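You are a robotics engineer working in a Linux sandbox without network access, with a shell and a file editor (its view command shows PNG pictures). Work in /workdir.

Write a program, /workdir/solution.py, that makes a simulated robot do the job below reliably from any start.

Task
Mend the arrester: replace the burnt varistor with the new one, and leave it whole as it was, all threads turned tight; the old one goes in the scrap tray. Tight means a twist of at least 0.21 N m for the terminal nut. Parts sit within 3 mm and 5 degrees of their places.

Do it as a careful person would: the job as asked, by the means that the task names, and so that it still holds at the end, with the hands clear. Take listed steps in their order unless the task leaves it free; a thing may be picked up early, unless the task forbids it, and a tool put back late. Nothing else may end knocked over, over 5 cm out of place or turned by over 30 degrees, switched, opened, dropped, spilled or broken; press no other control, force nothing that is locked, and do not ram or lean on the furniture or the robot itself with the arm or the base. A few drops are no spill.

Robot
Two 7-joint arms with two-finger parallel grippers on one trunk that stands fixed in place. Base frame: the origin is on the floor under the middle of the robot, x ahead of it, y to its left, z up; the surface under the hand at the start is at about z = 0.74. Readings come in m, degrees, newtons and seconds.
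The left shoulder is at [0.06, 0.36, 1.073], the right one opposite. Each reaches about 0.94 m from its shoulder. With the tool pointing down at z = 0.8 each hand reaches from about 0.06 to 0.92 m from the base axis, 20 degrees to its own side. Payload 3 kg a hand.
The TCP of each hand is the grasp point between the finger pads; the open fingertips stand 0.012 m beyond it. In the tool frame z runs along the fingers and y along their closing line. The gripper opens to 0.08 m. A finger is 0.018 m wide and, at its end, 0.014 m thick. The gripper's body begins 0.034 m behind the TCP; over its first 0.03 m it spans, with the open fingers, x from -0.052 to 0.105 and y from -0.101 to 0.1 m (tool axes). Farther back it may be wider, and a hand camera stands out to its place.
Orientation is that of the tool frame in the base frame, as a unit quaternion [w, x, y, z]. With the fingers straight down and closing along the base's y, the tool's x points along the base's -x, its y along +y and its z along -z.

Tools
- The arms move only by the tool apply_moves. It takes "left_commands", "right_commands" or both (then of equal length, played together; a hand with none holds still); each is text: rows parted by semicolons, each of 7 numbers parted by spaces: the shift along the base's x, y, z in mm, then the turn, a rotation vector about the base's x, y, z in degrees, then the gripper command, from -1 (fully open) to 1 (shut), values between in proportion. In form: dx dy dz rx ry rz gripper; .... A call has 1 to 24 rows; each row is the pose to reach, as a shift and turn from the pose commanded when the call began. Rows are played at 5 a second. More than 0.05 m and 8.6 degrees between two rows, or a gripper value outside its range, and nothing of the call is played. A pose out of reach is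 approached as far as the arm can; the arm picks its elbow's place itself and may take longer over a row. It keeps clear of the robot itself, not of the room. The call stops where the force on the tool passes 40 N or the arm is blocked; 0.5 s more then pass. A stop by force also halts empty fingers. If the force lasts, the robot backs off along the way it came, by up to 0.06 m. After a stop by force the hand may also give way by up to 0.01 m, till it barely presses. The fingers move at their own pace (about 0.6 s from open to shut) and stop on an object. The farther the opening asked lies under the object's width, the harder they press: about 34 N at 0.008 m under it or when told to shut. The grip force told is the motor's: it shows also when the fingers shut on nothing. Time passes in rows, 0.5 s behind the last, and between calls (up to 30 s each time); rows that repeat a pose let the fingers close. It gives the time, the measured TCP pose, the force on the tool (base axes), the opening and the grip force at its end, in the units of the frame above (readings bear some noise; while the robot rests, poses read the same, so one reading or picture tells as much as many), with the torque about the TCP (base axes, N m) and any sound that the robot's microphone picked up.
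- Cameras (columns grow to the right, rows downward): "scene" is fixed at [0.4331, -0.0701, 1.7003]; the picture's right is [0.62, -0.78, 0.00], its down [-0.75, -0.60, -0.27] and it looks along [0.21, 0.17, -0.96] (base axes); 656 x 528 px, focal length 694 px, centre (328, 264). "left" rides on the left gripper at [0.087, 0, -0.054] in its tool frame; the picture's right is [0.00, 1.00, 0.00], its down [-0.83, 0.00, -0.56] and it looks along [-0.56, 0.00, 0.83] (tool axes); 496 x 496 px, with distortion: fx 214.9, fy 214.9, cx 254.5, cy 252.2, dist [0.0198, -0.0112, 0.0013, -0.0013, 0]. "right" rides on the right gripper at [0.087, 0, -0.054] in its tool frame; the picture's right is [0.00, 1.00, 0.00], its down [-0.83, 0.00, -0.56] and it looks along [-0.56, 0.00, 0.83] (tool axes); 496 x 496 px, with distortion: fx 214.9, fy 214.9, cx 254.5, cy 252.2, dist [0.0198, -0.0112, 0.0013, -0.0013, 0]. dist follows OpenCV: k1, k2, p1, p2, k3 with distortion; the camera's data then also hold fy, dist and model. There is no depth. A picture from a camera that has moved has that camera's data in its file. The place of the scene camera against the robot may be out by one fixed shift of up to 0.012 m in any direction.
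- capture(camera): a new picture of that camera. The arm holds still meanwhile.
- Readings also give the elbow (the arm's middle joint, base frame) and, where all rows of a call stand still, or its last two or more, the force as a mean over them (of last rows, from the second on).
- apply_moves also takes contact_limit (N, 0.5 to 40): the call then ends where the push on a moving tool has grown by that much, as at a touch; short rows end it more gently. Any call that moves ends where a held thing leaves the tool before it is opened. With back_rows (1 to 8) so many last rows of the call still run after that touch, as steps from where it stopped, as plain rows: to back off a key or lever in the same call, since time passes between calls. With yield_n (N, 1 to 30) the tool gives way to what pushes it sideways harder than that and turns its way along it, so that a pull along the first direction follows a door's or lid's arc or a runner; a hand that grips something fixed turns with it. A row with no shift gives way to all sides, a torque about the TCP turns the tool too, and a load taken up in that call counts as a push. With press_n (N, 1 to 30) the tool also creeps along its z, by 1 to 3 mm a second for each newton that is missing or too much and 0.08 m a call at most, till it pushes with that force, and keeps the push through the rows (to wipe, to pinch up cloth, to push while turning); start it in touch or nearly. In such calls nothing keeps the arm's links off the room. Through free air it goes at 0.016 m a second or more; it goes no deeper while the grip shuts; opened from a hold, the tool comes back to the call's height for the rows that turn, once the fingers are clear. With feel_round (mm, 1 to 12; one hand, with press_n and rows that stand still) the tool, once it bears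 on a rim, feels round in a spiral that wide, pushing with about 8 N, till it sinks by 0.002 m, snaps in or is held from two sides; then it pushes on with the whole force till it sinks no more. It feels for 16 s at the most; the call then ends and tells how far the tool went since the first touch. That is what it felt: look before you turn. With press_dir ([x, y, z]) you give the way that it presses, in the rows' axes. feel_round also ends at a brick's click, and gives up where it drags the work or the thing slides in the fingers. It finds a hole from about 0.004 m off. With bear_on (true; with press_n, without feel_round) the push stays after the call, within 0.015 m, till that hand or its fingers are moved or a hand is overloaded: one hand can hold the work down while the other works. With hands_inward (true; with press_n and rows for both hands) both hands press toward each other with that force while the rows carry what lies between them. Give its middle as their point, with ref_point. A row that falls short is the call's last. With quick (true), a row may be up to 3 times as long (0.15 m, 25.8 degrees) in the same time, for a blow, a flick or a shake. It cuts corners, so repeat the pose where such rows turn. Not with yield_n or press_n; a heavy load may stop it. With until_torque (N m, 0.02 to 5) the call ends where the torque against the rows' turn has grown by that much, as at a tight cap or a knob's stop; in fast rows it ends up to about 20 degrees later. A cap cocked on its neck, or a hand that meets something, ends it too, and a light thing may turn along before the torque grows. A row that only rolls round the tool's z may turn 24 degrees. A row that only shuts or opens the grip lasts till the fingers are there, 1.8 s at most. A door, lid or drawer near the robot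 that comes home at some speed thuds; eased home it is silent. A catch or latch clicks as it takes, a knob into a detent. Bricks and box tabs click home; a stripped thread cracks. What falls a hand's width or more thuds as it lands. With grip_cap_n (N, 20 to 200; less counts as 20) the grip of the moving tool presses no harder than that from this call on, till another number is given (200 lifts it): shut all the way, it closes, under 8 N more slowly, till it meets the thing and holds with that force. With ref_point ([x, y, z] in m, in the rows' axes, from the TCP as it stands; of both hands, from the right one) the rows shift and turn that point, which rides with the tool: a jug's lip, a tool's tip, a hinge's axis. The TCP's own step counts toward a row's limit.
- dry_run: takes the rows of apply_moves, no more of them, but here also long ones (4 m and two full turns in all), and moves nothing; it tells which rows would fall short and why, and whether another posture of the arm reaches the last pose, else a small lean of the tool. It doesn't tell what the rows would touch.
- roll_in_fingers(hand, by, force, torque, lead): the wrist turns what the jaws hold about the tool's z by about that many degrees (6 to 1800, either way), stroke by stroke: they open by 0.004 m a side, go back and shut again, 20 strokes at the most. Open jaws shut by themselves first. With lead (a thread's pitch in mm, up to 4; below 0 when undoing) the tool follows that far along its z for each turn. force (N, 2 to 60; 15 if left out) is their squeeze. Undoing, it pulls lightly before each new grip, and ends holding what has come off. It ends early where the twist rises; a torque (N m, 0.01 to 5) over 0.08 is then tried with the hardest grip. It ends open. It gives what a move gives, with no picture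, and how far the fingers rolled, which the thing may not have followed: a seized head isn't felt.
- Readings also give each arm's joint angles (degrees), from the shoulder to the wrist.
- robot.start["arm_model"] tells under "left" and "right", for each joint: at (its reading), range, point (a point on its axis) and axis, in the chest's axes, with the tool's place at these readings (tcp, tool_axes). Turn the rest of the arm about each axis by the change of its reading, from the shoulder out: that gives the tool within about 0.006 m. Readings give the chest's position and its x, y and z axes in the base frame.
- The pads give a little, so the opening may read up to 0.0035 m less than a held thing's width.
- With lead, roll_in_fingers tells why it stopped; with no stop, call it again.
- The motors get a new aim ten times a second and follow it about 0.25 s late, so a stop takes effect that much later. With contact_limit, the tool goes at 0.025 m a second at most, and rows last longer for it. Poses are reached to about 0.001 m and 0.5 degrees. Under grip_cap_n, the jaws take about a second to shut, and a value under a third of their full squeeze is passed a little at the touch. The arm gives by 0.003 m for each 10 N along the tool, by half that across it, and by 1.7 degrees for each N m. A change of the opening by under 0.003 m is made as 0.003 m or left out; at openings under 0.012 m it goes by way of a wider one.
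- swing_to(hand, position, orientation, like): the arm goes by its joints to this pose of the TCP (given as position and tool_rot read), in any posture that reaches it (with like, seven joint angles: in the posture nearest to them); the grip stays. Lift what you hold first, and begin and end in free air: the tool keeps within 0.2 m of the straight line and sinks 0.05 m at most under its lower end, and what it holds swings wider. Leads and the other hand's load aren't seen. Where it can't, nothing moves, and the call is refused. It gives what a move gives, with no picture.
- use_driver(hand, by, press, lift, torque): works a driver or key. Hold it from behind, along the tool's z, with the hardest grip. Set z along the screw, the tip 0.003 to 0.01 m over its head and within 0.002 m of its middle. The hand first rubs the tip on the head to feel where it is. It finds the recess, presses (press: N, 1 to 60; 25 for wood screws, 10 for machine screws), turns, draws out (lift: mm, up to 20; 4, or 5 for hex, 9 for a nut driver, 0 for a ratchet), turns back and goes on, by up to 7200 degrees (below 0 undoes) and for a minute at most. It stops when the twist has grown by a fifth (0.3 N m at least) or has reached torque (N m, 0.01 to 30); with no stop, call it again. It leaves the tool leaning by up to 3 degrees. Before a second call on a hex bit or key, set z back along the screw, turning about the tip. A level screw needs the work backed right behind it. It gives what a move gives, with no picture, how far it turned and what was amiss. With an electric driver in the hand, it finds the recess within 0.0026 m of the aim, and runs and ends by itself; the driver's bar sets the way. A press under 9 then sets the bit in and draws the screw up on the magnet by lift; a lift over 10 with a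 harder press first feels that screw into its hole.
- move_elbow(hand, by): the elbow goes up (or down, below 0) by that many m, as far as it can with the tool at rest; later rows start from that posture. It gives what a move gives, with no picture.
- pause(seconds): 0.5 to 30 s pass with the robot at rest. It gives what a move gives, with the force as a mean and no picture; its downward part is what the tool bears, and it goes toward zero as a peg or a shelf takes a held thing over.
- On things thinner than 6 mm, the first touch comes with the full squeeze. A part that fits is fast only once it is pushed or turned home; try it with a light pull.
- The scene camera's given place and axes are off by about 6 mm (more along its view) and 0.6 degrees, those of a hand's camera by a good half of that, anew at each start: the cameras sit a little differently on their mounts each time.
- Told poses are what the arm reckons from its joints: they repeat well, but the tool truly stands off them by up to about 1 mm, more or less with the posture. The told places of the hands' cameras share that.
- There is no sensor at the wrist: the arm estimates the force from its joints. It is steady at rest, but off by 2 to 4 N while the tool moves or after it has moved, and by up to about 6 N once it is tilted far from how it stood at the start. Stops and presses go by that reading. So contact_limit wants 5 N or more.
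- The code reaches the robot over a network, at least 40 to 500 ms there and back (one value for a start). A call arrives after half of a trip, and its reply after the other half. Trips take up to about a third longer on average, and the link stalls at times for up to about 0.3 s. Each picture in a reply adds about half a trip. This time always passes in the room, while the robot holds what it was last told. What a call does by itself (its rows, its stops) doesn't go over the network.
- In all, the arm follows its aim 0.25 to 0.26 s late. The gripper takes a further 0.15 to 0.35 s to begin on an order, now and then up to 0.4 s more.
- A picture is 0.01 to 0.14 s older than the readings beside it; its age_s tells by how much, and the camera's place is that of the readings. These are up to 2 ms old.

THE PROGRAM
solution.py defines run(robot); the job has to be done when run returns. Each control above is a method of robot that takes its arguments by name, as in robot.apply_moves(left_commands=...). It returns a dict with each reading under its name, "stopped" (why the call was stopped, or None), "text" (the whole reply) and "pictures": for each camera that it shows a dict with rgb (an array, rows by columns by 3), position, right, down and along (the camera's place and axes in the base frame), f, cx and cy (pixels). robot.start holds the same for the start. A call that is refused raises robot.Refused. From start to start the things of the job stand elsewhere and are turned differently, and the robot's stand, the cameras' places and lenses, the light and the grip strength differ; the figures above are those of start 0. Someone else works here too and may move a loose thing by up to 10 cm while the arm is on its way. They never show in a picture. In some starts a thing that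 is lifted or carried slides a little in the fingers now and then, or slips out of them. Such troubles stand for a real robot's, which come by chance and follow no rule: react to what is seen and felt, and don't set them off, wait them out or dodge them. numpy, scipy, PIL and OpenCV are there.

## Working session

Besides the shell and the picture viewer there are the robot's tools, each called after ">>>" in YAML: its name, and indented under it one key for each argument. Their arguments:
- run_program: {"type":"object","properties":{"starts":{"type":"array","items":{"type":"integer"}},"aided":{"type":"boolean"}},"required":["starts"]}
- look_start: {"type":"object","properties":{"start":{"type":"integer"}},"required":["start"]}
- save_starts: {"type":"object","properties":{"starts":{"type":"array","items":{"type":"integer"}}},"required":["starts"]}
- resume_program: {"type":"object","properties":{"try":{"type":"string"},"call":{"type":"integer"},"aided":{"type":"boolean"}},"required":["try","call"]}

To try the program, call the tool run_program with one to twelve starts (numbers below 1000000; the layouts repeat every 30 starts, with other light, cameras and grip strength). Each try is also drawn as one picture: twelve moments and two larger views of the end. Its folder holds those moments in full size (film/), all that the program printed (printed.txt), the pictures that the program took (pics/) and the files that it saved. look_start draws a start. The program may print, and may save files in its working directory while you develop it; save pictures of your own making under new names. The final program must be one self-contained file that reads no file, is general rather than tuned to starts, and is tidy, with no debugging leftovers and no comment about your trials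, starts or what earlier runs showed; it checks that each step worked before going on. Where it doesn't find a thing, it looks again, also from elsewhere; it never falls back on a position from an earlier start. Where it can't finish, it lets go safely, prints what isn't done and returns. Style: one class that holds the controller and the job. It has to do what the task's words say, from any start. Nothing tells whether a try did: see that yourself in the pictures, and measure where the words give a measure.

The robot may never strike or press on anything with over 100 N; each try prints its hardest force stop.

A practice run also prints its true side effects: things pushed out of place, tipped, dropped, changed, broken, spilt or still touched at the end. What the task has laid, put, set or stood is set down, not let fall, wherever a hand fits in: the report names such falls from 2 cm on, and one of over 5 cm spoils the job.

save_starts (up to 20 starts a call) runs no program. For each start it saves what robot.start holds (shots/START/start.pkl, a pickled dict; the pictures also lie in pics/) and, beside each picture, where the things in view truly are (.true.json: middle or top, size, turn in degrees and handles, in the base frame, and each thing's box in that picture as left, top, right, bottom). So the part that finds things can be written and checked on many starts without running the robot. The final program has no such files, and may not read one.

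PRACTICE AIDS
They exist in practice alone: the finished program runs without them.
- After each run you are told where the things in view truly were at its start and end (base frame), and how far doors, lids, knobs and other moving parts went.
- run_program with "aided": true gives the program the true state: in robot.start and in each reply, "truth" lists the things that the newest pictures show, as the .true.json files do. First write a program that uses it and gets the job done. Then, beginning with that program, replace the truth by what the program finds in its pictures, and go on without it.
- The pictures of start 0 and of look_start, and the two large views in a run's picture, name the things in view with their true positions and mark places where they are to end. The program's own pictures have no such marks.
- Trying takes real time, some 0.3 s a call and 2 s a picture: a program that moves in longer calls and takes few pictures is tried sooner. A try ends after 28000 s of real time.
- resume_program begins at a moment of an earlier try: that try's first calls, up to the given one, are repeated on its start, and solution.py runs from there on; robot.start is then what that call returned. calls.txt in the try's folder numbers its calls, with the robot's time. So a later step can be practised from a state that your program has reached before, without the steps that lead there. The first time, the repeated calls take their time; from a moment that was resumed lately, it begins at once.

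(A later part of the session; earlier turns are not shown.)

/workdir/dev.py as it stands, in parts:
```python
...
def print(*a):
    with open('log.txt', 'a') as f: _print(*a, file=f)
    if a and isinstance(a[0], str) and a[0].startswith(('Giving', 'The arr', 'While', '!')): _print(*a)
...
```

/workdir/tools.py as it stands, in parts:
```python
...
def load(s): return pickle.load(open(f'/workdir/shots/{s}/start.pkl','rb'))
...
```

View /workdir/runs/048_start110/film.png

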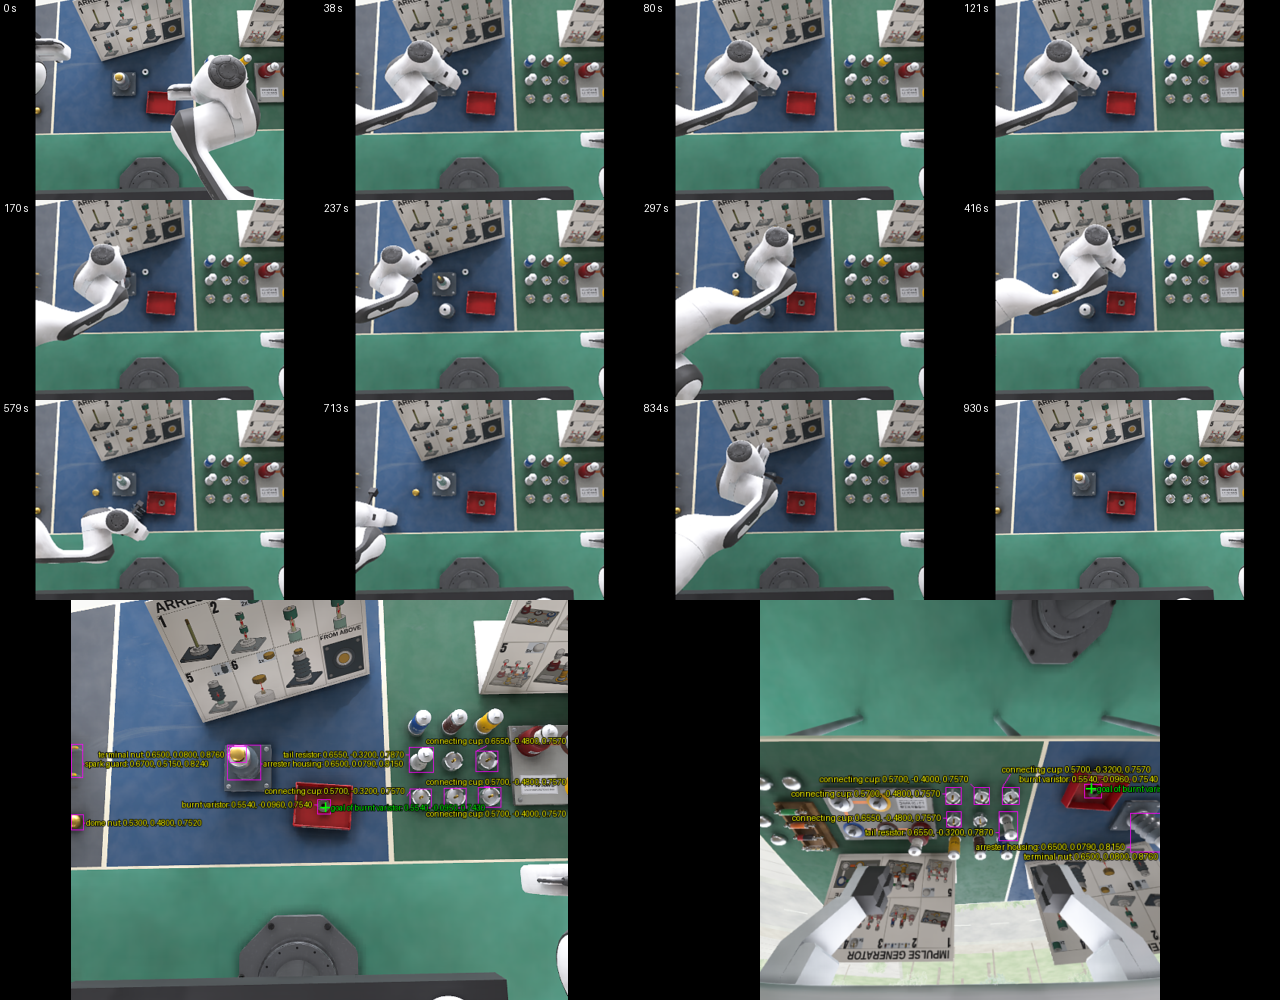

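```bash
cd /workdir && ls runs/048_start110 runs/048_start110/film && ls runs/048_start110/pics | wc -l && cat runs/048_start121/printed.txt && cmp core.py solution.py
```

```text
runs/048_start110:
calls.txt
film
film.png
pics
printed.txt
solution.py

runs/048_start110/film:
00_0s.png
01_38s.png
02_80s.png
03_121s.png
04_170s.png
05_237s.png
06_297s.png
07_416s.png
08_579s.png
09_713s.png
10_834s.png
11_930s.png
142
Trying again: the burnt varistor is not where it was.
The arrester is mended.
```

```bash
cd /workdir && ls runs/048_start111/pics | tail -8 && cat > fin.py <<'E'
import sys,glob,cv2,numpy as np
run=sys.argv[1]; tiles=[]
for d in sorted(glob.glob(f'runs/{run}_start*')):
    s=d.split('start')[-1]
    end=cv2.imread(sorted(glob.glob(d+'/film/*.png'))[-1]); h,w=end.shape[:2]
    end=cv2.resize(end[int(.12*h):int(.8*h),int(.0*w):int(.72*w)],(330,250),interpolation=cv2.INTER_AREA)
    pics=sorted(glob.glob(d+'/pics/*.png'))
    best=None
    for p in pics[::-1]:
        im=cv2.imread(p)
        if im.shape[:2]!=(496,496): continue
        c=im[200:420,200:310].astype(float); g=((c[...,1]>c[...,2]*1.35)&(c[...,1]>c[...,0]*1.05)&(c[...,1]>50)).mean()
        if g>.05: best=im; break
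    st=cv2.resize(best[190:440,170:340],(170,250))
    t=np.hstack([end,st]); cv2.putText(t,s,(5,22),0,.8,(0,255,255),2); tiles.append(t)
while len(tiles)%3: tiles.append(np.zeros_like(tiles[0]))
cv2.imwrite('m.png',np.vstack([np.hstack(tiles[i:i+3]) for i in range(0,len(tiles),3)]))
E
python fin.py 048
```

```text
208_left.json
208_left.png
212_left.json
212_left.png
214_left.json
214_left.png
304_left.json
304_left.png
```

View /workdir/m.png

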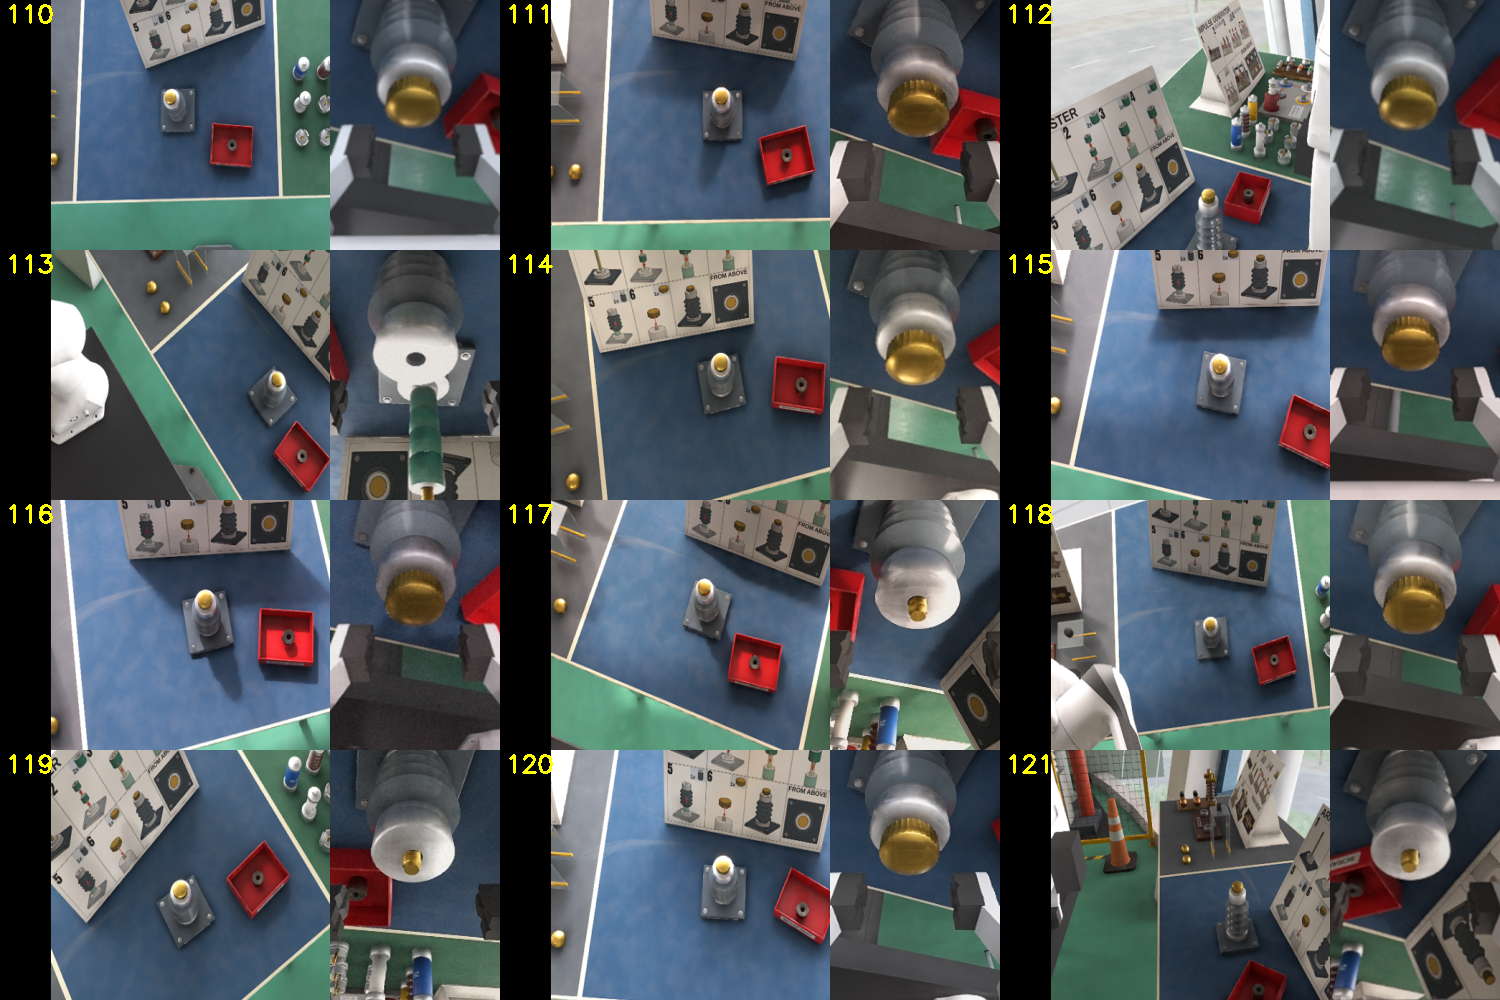

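```bash
cd /workdir && cat > fin2.py <<'E'
import sys,glob,cv2,json,numpy as np
run=sys.argv[1]; tiles=[]
for d in sorted(glob.glob(f'runs/{run}_start*')):
    s=d.split('start')[-1]; pics=sorted(glob.glob(d+'/pics/*_left.png')+glob.glob(d+'/pics/*_right.png'),key=lambda p:int(p.split('/')[-1].split('_')[0]))
    for p in pics[::-1]:
        im=cv2.imread(p); c=im[215:275,240:270].astype(float); g=((c[...,1]>c[...,2]*1.25)&(c[...,1]>c[...,0]*1.02)).mean()
        z=json.load(open(p[:-3]+'json'))['position'][2]
        if g>.3 and .945<z<.965: break
    t=cv2.resize(im[140:360,180:330],(250,366)); cv2.putText(t,s+' '+p.split('/')[-1][:3],(5,22),0,.7,(0,255,255),2); tiles.append(t)
while len(tiles)%6: tiles.append(np.zeros_like(tiles[0]))
cv2.imwrite('m.png',np.vstack([np.hstack(tiles[i:i+6]) for i in range(0,len(tiles),6)]))
E
python fin2.py 048
```

```text
(no output)
```

View /workdir/m.png

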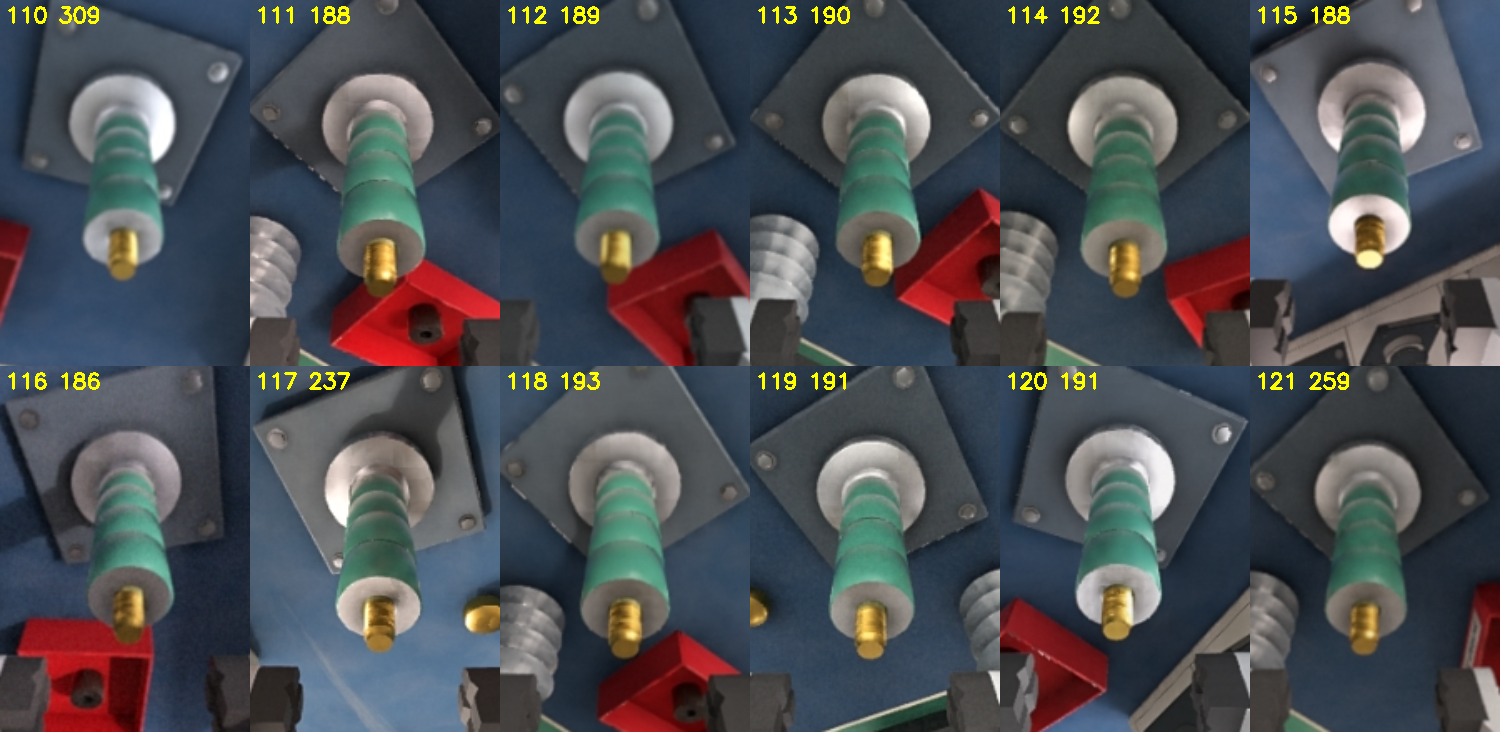

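>>> run_program:
  starts: [122,123,124,125,126,127,128,129,130,131,132,133]
  aided: false

```text
start 122: the program ran to its end; ended at 598 s after 367 calls; force stops 0; side effects: none; picture: runs/049_start122/film.png
truly, at the start (base frame, m): varistor middle [0.697, 0.149, 0.751], turned 82.0 degrees; arrester housing middle [0.65, -0.07, 0.815], turned -90.0 degrees; terminal nut middle [0.65, -0.07, 0.876], turned -90.0 degrees; scrap tray top [0.547, -0.223, 0.743], turned -97.0 degrees; spark guard middle [0.67, 0.365, 0.824], turned -90.0 degrees; scrap tray middle [0.547, -0.223, 0.757], turned -97.0 degrees; tail resistor middle [0.655, -0.47, 0.787], turned -75.0 degrees; blue capacitor middle [0.74, -0.47, 0.787], turned -102.0 degrees; connecting cup middle [0.57, -0.47, 0.757], turned -98.0 degrees; dome nut middle [0.53, 0.33, 0.752], turned -90.0 degrees
truly, at the end (base frame, m): arrester housing middle [0.65, -0.071, 0.815], turned -90.0 degrees; terminal nut middle [0.65, -0.07, 0.876], turned -28.0 degrees; burnt varistor middle [0.547, -0.223, 0.754], turned -70.0 degrees; scrap tray top [0.547, -0.223, 0.743], turned -97.0 degrees; dome nut middle [0.53, 0.405, 0.752], turned -90.0 degrees; spark guard middle [0.67, 0.365, 0.824], turned -90.0 degrees; connecting cup middle [0.57, -0.47, 0.757], turned -98.0 degrees; dome nut middle [0.53, 0.33, 0.752], turned -90.0 degrees; connecting cup middle [0.57, -0.55, 0.757], turned -70.0 degrees; tail resistor middle [0.655, -0.47, 0.787], turned -75.0 degrees; connecting cup middle [0.57, -0.63, 0.757], turned -90.0 degrees
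Trying again: the nut slipped out of the fingers.
Trying again: the nut was not where it seemed to be.
The arrester is mended.

start 123: the program ran to its end; ended at 476 s after 258 calls; force stops 0; side effects: none; picture: runs/049_start123/film.png
truly, at the start (base frame, m): varistor middle [0.585, 0.133, 0.751], turned 119.0 degrees; arrester housing middle [0.7, 0.18, 0.815], turned -90.0 degrees; terminal nut middle [0.7, 0.18, 0.876], turned -90.0 degrees; scrap tray top [0.699, -0.037, 0.743], turned -79.0 degrees
truly, at the end (base frame, m): arrester housing middle [0.7, 0.181, 0.815], turned -90.0 degrees; terminal nut middle [0.7, 0.18, 0.876], turned 100.0 degrees; burnt varistor middle [0.701, -0.04, 0.754], turned 150.0 degrees; scrap tray top [0.699, -0.037, 0.743], turned -79.0 degrees; dome nut middle [0.58, 0.58, 0.752], turned -90.0 degrees; connecting cup middle [0.62, -0.38, 0.757], turned -90.0 degrees
The arrester is mended.

start 124: the program ran to its end; ended at 507 s after 291 calls; force stops 0; side effects: none; picture: runs/049_start124/film.png
truly, at the start (base frame, m): varistor middle [0.643, 0.128, 0.751], turned 102.0 degrees; arrester housing middle [0.6, -0.02, 0.815], turned -90.0 degrees; terminal nut middle [0.6, -0.02, 0.876], turned -90.0 degrees; scrap tray top [0.565, -0.225, 0.743], turned -82.0 degrees; spark guard middle [0.62, 0.415, 0.824], turned -90.0 degrees; dome nut middle [0.48, 0.38, 0.752], turned -90.0 degrees; scrap tray middle [0.565, -0.225, 0.757], turned -82.0 degrees; tail resistor middle [0.605, -0.42, 0.787], turned -75.0 degrees; dome nut middle [0.48, 0.455, 0.752], turned -90.0 degrees; blue capacitor middle [0.69, -0.42, 0.787], turned -102.0 degrees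; connecting cup middle [0.52, -0.42, 0.757], turned -98.0 degrees; support insulator middle [0.69, -0.5, 0.787], turned -82.0 degrees; leaflet middle [0.861, 0.094, 0.873], turned -107.0 degrees
truly, at the end (base frame, m): arrester housing middle [0.599, -0.02, 0.815], turned -94.0 degrees; terminal nut middle [0.6, -0.02, 0.876], turned 68.0 degrees; burnt varistor middle [0.561, -0.227, 0.754], turned 100.0 degrees; scrap tray top [0.566, -0.225, 0.743], turned -82.0 degrees; spark guard middle [0.62, 0.415, 0.824], turned -90.0 degrees; dome nut middle [0.48, 0.455, 0.752], turned -90.0 degrees; dome nut middle [0.48, 0.38, 0.752], turned -90.0 degrees; connecting cup middle [0.52, -0.42, 0.757], turned -98.0 degrees; connecting cup middle [0.52, -0.5, 0.757], turned -70.0 degrees; tail resistor middle [0.605, -0.42, 0.787], turned -75.0 degrees; connecting cup middle [0.52, -0.58, 0.757], turned -90.0 degrees; connecting cup middle [0.605, -0.5, 0.757], turned -105.0 degrees; connecting cup middle [0.605, -0.58, 0.757], turned -80.0 degrees; blue capacitor middle [0.69, -0.42, 0.787], turned -102.0 degrees; support insulator middle [0.69, -0.5, 0.787], turned -82.0 degrees
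Trying again: the housing slipped out of the fingers.
The arrester is mended.

start 125: the program ran to its end; ended at 443 s after 263 calls; force stops 0; side effects: none; picture: runs/049_start125/film.png
truly, at the start (base frame, m): varistor middle [0.725, 0.24, 0.751], turned -155.0 degrees; arrester housing middle [0.7, 0.13, 0.815], turned -90.0 degrees; terminal nut middle [0.7, 0.13, 0.876], turned -90.0 degrees; scrap tray top [0.651, -0.088, 0.743], turned -99.0 degrees; tail resistor middle [0.705, -0.27, 0.787], turned -75.0 degrees; connecting cup middle [0.62, -0.27, 0.757], turned -98.0 degrees; scrap tray middle [0.651, -0.088, 0.757], turned -99.0 degrees; connecting cup middle [0.62, -0.35, 0.757], turned -70.0 degrees; blue capacitor middle [0.79, -0.27, 0.787], turned -102.0 degrees; connecting cup middle [0.705, -0.35, 0.757], turned -105.0 degrees
truly, at the end (base frame, m): arrester housing middle [0.7, 0.13, 0.815], turned -90.0 degrees; terminal nut middle [0.7, 0.13, 0.876], turned 98.0 degrees; burnt varistor middle [0.65, -0.089, 0.754], turned -59.0 degrees; scrap tray top [0.651, -0.088, 0.743], turned -99.0 degrees; connecting cup middle [0.62, -0.43, 0.757], turned -90.0 degrees; connecting cup middle [0.62, -0.35, 0.757], turned -70.0 degrees; spark guard middle [0.72, 0.565, 0.824], turned -90.0 degrees
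Trying again: the new varistor has moved.
The arrester is mended.

start 126: the program ran to its end; ended at 471 s after 260 calls; force stops 0; side effects: none; picture: runs/049_start126/film.png
truly, at the start (base frame, m): varistor middle [0.471, 0.041, 0.751], turned -76.0 degrees; arrester housing middle [0.55, 0.03, 0.815], turned -90.0 degrees; terminal nut middle [0.55, 0.03, 0.876], turned -90.0 degrees; scrap tray top [0.593, -0.141, 0.743], turned -99.0 degrees; scrap tray middle [0.593, -0.141, 0.757], turned -99.0 degrees; tail resistor middle [0.555, -0.37, 0.787], turned -75.0 degrees; connecting cup middle [0.47, -0.37, 0.757], turned -98.0 degrees; blue capacitor middle [0.64, -0.37, 0.787], turned -102.0 degrees; spark guard middle [0.57, 0.465, 0.824], turned -90.0 degrees; connecting cup middle [0.47, -0.45, 0.757], turned -70.0 degrees; support insulator middle [0.64, -0.45, 0.787], turned -82.0 degrees; leaflet middle [0.782, -0.039, 0.873], turned -86.0 degrees; connecting cup middle [0.555, -0.45, 0.757], turned -105.0 degrees; dome nut middle [0.43, 0.43, 0.752], turned -90.0 degrees
truly, at the end (base frame, m): arrester housing middle [0.551, 0.03, 0.815], turned -91.0 degrees; terminal nut middle [0.55, 0.03, 0.876], turned 108.0 degrees; burnt varistor middle [0.594, -0.142, 0.754], turned 173.0 degrees; scrap tray top [0.593, -0.141, 0.743], turned -99.0 degrees; spark guard middle [0.57, 0.465, 0.824], turned -90.0 degrees; dome nut middle [0.43, 0.43, 0.752], turned -90.0 degrees; connecting cup middle [0.47, -0.45, 0.757], turned -70.0 degrees; tail resistor middle [0.555, -0.37, 0.787], turned -75.0 degrees; connecting cup middle [0.47, -0.37, 0.757], turned -98.0 degrees; connecting cup middle [0.47, -0.53, 0.757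], turned -90.0 degrees; connecting cup middle [0.555, -0.45, 0.757], turned -105.0 degrees; connecting cup middle [0.555, -0.53, 0.757], turned -80.0 degrees; support insulator middle [0.64, -0.45, 0.787], turned -82.0 degrees; blue capacitor middle [0.64, -0.37, 0.787], turned -102.0 degrees; yellow capacitor middle [0.64, -0.53, 0.787], turned -95.0 degrees
The arrester is mended.

start 127: the program ran to its end; ended at 478 s after 269 calls; force stops 0; side effects: none; picture: runs/049_start127/film.png
truly, at the start (base frame, m): varistor middle [0.551, 0.124, 0.751], turned -71.0 degrees; arrester housing middle [0.5, -0.02, 0.815], turned -90.0 degrees; terminal nut middle [0.5, -0.02, 0.876], turned -90.0 degrees; scrap tray top [0.423, -0.168, 0.743], turned -104.0 degrees; spark guard middle [0.52, 0.415, 0.824], turned -90.0 degrees; tail resistor middle [0.505, -0.42, 0.787], turned -75.0 degrees; blue capacitor middle [0.59, -0.42, 0.787], turned -102.0 degrees; leaflet middle [0.745, -0.131, 0.873], turned -81.0 degrees; support insulator middle [0.59, -0.5, 0.787], turned -82.0 degrees; connecting cup middle [0.42, -0.42, 0.757], turned -98.0 degrees; scrap tray middle [0.423, -0.168, 0.757], turned -104.0 degrees; connecting cup middle [0.505, -0.5, 0.757], turned -105.0 degrees; connecting cup middle [0.42, -0.5, 0.757], turned -70.0 degrees; yellow capacitor middle [0.59, -0.58, 0.787], turned -95.0 degrees
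truly, at the end (base frame, m): arrester housing middle [0.501, -0.02, 0.815], turned -90.0 degrees; terminal nut middle [0.5, -0.02, 0.876], turned 98.0 degrees; burnt varistor middle [0.425, -0.17, 0.754], turned -40.0 degrees; scrap tray top [0.423, -0.168, 0.743], turned -104.0 degrees; spark guard middle [0.52, 0.415, 0.824], turned -90.0 degrees; tail resistor middle [0.505, -0.42, 0.787], turned -75.0 degrees; connecting cup middle [0.42, -0.42, 0.757], turned -98.0 degrees; connecting cup middle [0.42, -0.5, 0.757], turned -70.0 degrees; dome nut middle [0.38, 0.38, 0.752], turned -90.0 degrees; connecting cup middle [0.505, -0.5, 0.757], turned -105.0 degrees; blue capacitor middle [0.59, -0.42, 0.787], turned -102.0 degrees; support insulator middle [0.59, -0.5, 0.787], turned -82.0 degrees; connecting cup middle [0.42, -0.58, 0.757], turned -90.0 degrees; connecting cup middle [0.505, -0.58, 0.757], turned -80.0 degrees; yellow capacitor middle [0.59, -0.58, 0.787], turned -95.0 degrees
The arrester is mended.

start 128: the program ran to its end; ended at 429 s after 257 calls; force stops 0; side effects: none; picture: runs/049_start128/film.png
truly, at the start (base frame, m): varistor middle [0.541, 0.219, 0.751], turned 78.0 degrees; arrester housing middle [0.65, 0.13, 0.815], turned -90.0 degrees; terminal nut middle [0.65, 0.13, 0.876], turned -90.0 degrees; scrap tray top [0.673, -0.061, 0.743], turned -104.0 degrees; spark guard middle [0.67, 0.565, 0.824], turned -90.0 degrees; tail resistor middle [0.655, -0.27, 0.787], turned -75.0 degrees; scrap tray middle [0.673, -0.061, 0.757], turned -104.0 degrees; dome nut middle [0.53, 0.53, 0.752], turned -90.0 degrees; connecting cup middle [0.57, -0.27, 0.757], turned -98.0 degrees; blue capacitor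 middle [0.74, -0.27, 0.787], turned -102.0 degrees; dome nut middle [0.53, 0.605, 0.752], turned -90.0 degrees; connecting cup middle [0.57, -0.35, 0.757], turned -70.0 degrees; support insulator middle [0.74, -0.35, 0.787], turned -82.0 degrees; connecting cup middle [0.655, -0.35, 0.757], turned -105.0 degrees
truly, at the end (base frame, m): arrester housing middle [0.65, 0.13, 0.815], turned -90.0 degrees; terminal nut middle [0.65, 0.13, 0.876], turned 98.0 degrees; burnt varistor middle [0.673, -0.061, 0.754], turned -170.0 degrees; scrap tray top [0.674, -0.061, 0.743], turned -104.0 degrees; dome nut middle [0.53, 0.53, 0.752], turned -90.0 degrees; connecting cup middle [0.57, -0.43, 0.757], turned -90.0 degrees; spark guard middle [0.67, 0.565, 0.824], turned -90.0 degrees; connecting cup middle [0.57, -0.35, 0.757], turned -70.0 degrees; dome nut middle [0.53, 0.605, 0.752], turned -90.0 degrees; connecting cup middle [0.57, -0.27, 0.757], turned -98.0 degrees; connecting cup middle [0.655, -0.43, 0.757], turned -80.0 degrees
The arrester is mended.

start 129: the program ran to its end; ended at 536 s after 289 calls; force stops 0; side effects: none; picture: runs/049_start129/film.png
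truly, at the start (base frame, m): varistor middle [0.771, 0.117, 0.751], turned 4.0 degrees; arrester housing middle [0.7, -0.02, 0.815], turned -90.0 degrees; terminal nut middle [0.7, -0.02, 0.876], turned -90.0 degrees; scrap tray top [0.694, -0.207, 0.743], turned -72.0 degrees; spark guard middle [0.72, 0.415, 0.824], turned -90.0 degrees; dome nut middle [0.58, 0.38, 0.752], turned -90.0 degrees; scrap tray middle [0.694, -0.207, 0.757], turned -72.0 degrees
truly, at the end (base frame, m): arrester housing middle [0.7, -0.02, 0.815], turned -90.0 degrees; terminal nut middle [0.7, -0.02, 0.876], turned 100.0 degrees; burnt varistor middle [0.694, -0.209, 0.754], turned -61.0 degrees; scrap tray top [0.695, -0.207, 0.743], turned -72.0 degrees; connecting cup middle [0.62, -0.42, 0.757], turned -98.0 degrees; connecting cup middle [0.62, -0.5, 0.757], turned -70.0 degrees; spark guard middle [0.72, 0.415, 0.824], turned -90.0 degrees; connecting cup middle [0.62, -0.58, 0.757], turned -90.0 degrees
The arrester is mended.

start 130: the program ran to its end; ended at 617 s after 307 calls; force stops 0; side effects: none; picture: runs/049_start130/film.png
truly, at the start (base frame, m): varistor middle [0.538, 0.206, 0.751], turned -99.0 degrees; arrester housing middle [0.7, 0.13, 0.815], turned -90.0 degrees; terminal nut middle [0.7, 0.13, 0.876], turned -90.0 degrees; scrap tray top [0.621, -0.088, 0.743], turned -95.0 degrees; spark guard middle [0.72, 0.565, 0.824], turned -90.0 degrees; dome nut middle [0.58, 0.53, 0.752], turned -90.0 degrees; scrap tray middle [0.621, -0.088, 0.757], turned -95.0 degrees; tail resistor middle [0.705, -0.27, 0.787], turned -75.0 degrees; dome nut middle [0.58, 0.605, 0.752], turned -90.0 degrees; connecting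 cup middle [0.62, -0.27, 0.757], turned -98.0 degrees; connecting cup middle [0.62, -0.35, 0.757], turned -70.0 degrees; blue capacitor middle [0.79, -0.27, 0.787], turned -102.0 degrees
truly, at the end (base frame, m): arrester housing middle [0.7, 0.13, 0.815], turned -90.0 degrees; terminal nut middle [0.7, 0.13, 0.876], turned 95.0 degrees; burnt varistor middle [0.615, -0.088, 0.758], turned 85.0 degrees; scrap tray top [0.612, -0.096, 0.743], turned -94.0 degrees; connecting cup middle [0.62, -0.43, 0.757], turned -90.0 degrees; connecting cup middle [0.62, -0.35, 0.757], turned -70.0 degrees; spark guard middle [0.72, 0.565, 0.824], turned -90.0 degrees
Trying again: the burnt varistor slipped out of the fingers.
The arrester is mended.

start 131: the program ran to its end; ended at 440 s after 262 calls; force stops 0; side effects: none; picture: runs/049_start131/film.png
truly, at the start (base frame, m): varistor middle [0.608, 0.145, 0.751], turned 50.0 degrees; arrester housing middle [0.65, 0.03, 0.815], turned -90.0 degrees; terminal nut middle [0.65, 0.03, 0.876], turned -90.0 degrees; scrap tray top [0.599, -0.157, 0.743], turned -121.0 degrees; spark guard middle [0.67, 0.465, 0.824], turned -90.0 degrees; dome nut middle [0.53, 0.43, 0.752], turned -90.0 degrees; dome nut middle [0.53, 0.505, 0.752], turned -90.0 degrees; scrap tray middle [0.599, -0.157, 0.757], turned -121.0 degrees; tail resistor middle [0.655, -0.37, 0.787], turned -75.0 degrees; blue capacitor middle [0.74, -0.37, 0.787], turned -102.0 degrees; connecting cup middle [0.57, -0.37, 0.757], turned -98.0 degrees
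truly, at the end (base frame, m): arrester housing middle [0.65, 0.03, 0.815], turned -89.0 degrees; terminal nut middle [0.65, 0.03, 0.876], turned 97.0 degrees; burnt varistor middle [0.596, -0.163, 0.754], turned -150.0 degrees; scrap tray top [0.599, -0.157, 0.743], turned -121.0 degrees; connecting cup middle [0.57, -0.45, 0.757], turned -70.0 degrees; connecting cup middle [0.57, -0.37, 0.757], turned -98.0 degrees; connecting cup middle [0.57, -0.53, 0.757], turned -90.0 degrees; tail resistor middle [0.655, -0.37, 0.787], turned -75.0 degrees; connecting cup middle [0.655, -0.45, 0.757], turned -105.0 degrees
The arrester is mended.

start 132: the program ran to its end; ended at 431 s after 258 calls; force stops 0; side effects: none; picture: runs/049_start132/film.png
truly, at the start (base frame, m): varistor middle [0.598, 0.093, 0.751], turned -71.0 degrees; arrester housing middle [0.7, 0.03, 0.815], turned -90.0 degrees; terminal nut middle [0.7, 0.03, 0.876], turned -90.0 degrees; scrap tray top [0.669, -0.147, 0.743], turned -92.0 degrees; tail resistor middle [0.705, -0.37, 0.787], turned -75.0 degrees; scrap tray middle [0.669, -0.147, 0.757], turned -92.0 degrees; connecting cup middle [0.62, -0.37, 0.757], turned -98.0 degrees; blue capacitor middle [0.79, -0.37, 0.787], turned -102.0 degrees; dome nut middle [0.58, 0.43, 0.752], turned -90.0 degrees; spark guard middle [0.72, 0.465, 0.824], turned -90.0 degrees; connecting cup middle [0.62, -0.45, 0.757], turned -70.0 degrees; support insulator middle [0.79, -0.45, 0.787], turned -82.0 degrees; connecting cup middle [0.705, -0.45, 0.757], turned -105.0 degrees; dome nut middle [0.58, 0.505, 0.752], turned -90.0 degrees; connecting cup middle [0.62, -0.53, 0.757], turned -90.0 degrees; yellow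 capacitor middle [0.79, -0.53, 0.787], turned -95.0 degrees
truly, at the end (base frame, m): arrester housing middle [0.7, 0.03, 0.815], turned -90.0 degrees; terminal nut middle [0.7, 0.03, 0.876], turned 99.0 degrees; burnt varistor middle [0.652, -0.137, 0.754], turned -121.0 degrees; scrap tray top [0.669, -0.147, 0.743], turned -92.0 degrees; dome nut middle [0.58, 0.43, 0.752], turned -90.0 degrees; dome nut middle [0.58, 0.505, 0.752], turned -90.0 degrees; connecting cup middle [0.62, -0.45, 0.757], turned -70.0 degrees; spark guard middle [0.72, 0.465, 0.824], turned -90.0 degrees; connecting cup middle [0.62, -0.37, 0.757], turned -98.0 degrees; connecting cup middle [0.62, -0.53, 0.757], turned -90.0 degrees
The arrester is mended.

start 133: the program ran to its end; ended at 595 s after 332 calls; force stops 0; side effects: none; picture: runs/049_start133/film.png
truly, at the start (base frame, m): varistor middle [0.749, 0.141, 0.751], turned -54.0 degrees; arrester housing middle [0.7, 0.03, 0.815], turned -90.0 degrees; terminal nut middle [0.7, 0.03, 0.876], turned -90.0 degrees; scrap tray top [0.724, -0.189, 0.743], turned -57.0 degrees; spark guard middle [0.72, 0.465, 0.824], turned -90.0 degrees; tail resistor middle [0.705, -0.37, 0.787], turned -75.0 degrees; connecting cup middle [0.62, -0.37, 0.757], turned -98.0 degrees; scrap tray middle [0.724, -0.189, 0.757], turned -57.0 degrees; connecting cup middle [0.62, -0.45, 0.757], turned -70.0 degrees; dome nut middle [0.58, 0.43, 0.752], turned -90.0 degrees; blue capacitor middle [0.79, -0.37, 0.787], turned -102.0 degrees; connecting cup middle [0.705, -0.45, 0.757], turned -105.0 degrees
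truly, at the end (base frame, m): arrester housing middle [0.7, 0.03, 0.815], turned -90.0 degrees; terminal nut middle [0.7, 0.03, 0.876], turned 107.0 degrees; burnt varistor middle [0.723, -0.188, 0.754], turned 39.0 degrees; scrap tray top [0.724, -0.189, 0.743], turned -57.0 degrees; connecting cup middle [0.62, -0.45, 0.757], turned -70.0 degrees; connecting cup middle [0.62, -0.37, 0.757], turned -98.0 degrees; connecting cup middle [0.62, -0.53, 0.757], turned -90.0 degrees
Trying again: the varistor slipped out of the fingers.
Trying again: the burnt varistor was not where it seemed to be.
The arrester is mended.
```

```bash
cd /workdir && python fin2.py 049 && cp m.png m_stack049.png && python - <<'E'
import glob,cv2,numpy as np
d='runs/049_start130'
pics=sorted(glob.glob(d+'/pics/*_left.png')+glob.glob(d+'/pics/*_right.png'),key=lambda p:int(p.split('/')[-1].split('_')[0]))
print([p.split('/')[-1][:-4] for p in pics])
sel=[p for p in pics if 100<int(p.split('/')[-1].split('_')[0])<195][:15]
t=[]
for p in sel:
    im=cv2.resize(cv2.imread(p),(300,300),interpolation=cv2.INTER_AREA); cv2.putText(im,p.split('/')[-1][:-4],(5,22),0,.7,(0,255,255),2); t.append(im)
while len(t)%5: t.append(np.zeros_like(t[0]))
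cv2.imwrite('m.png',np.vstack([np.hstack(t[i:i+5]) for i in range(0,len(t),5)]))
E
```

```text
['000_left', '000_right', '004_left', '006_left', '009_left', '011_left', '015_left', '019_left', '022_left', '096_left', '113_left', '118_left', '132_left', '147_left', '149_left', '151_left', '154_left', '158_left', '162_left', '167_left', '190_left', '203_left', '208_left', '212_left', '223_left', '228_left', '230_left', '240_left', '244_left', '246_left', '258_left', '262_left', '264_left', '352_left']
```

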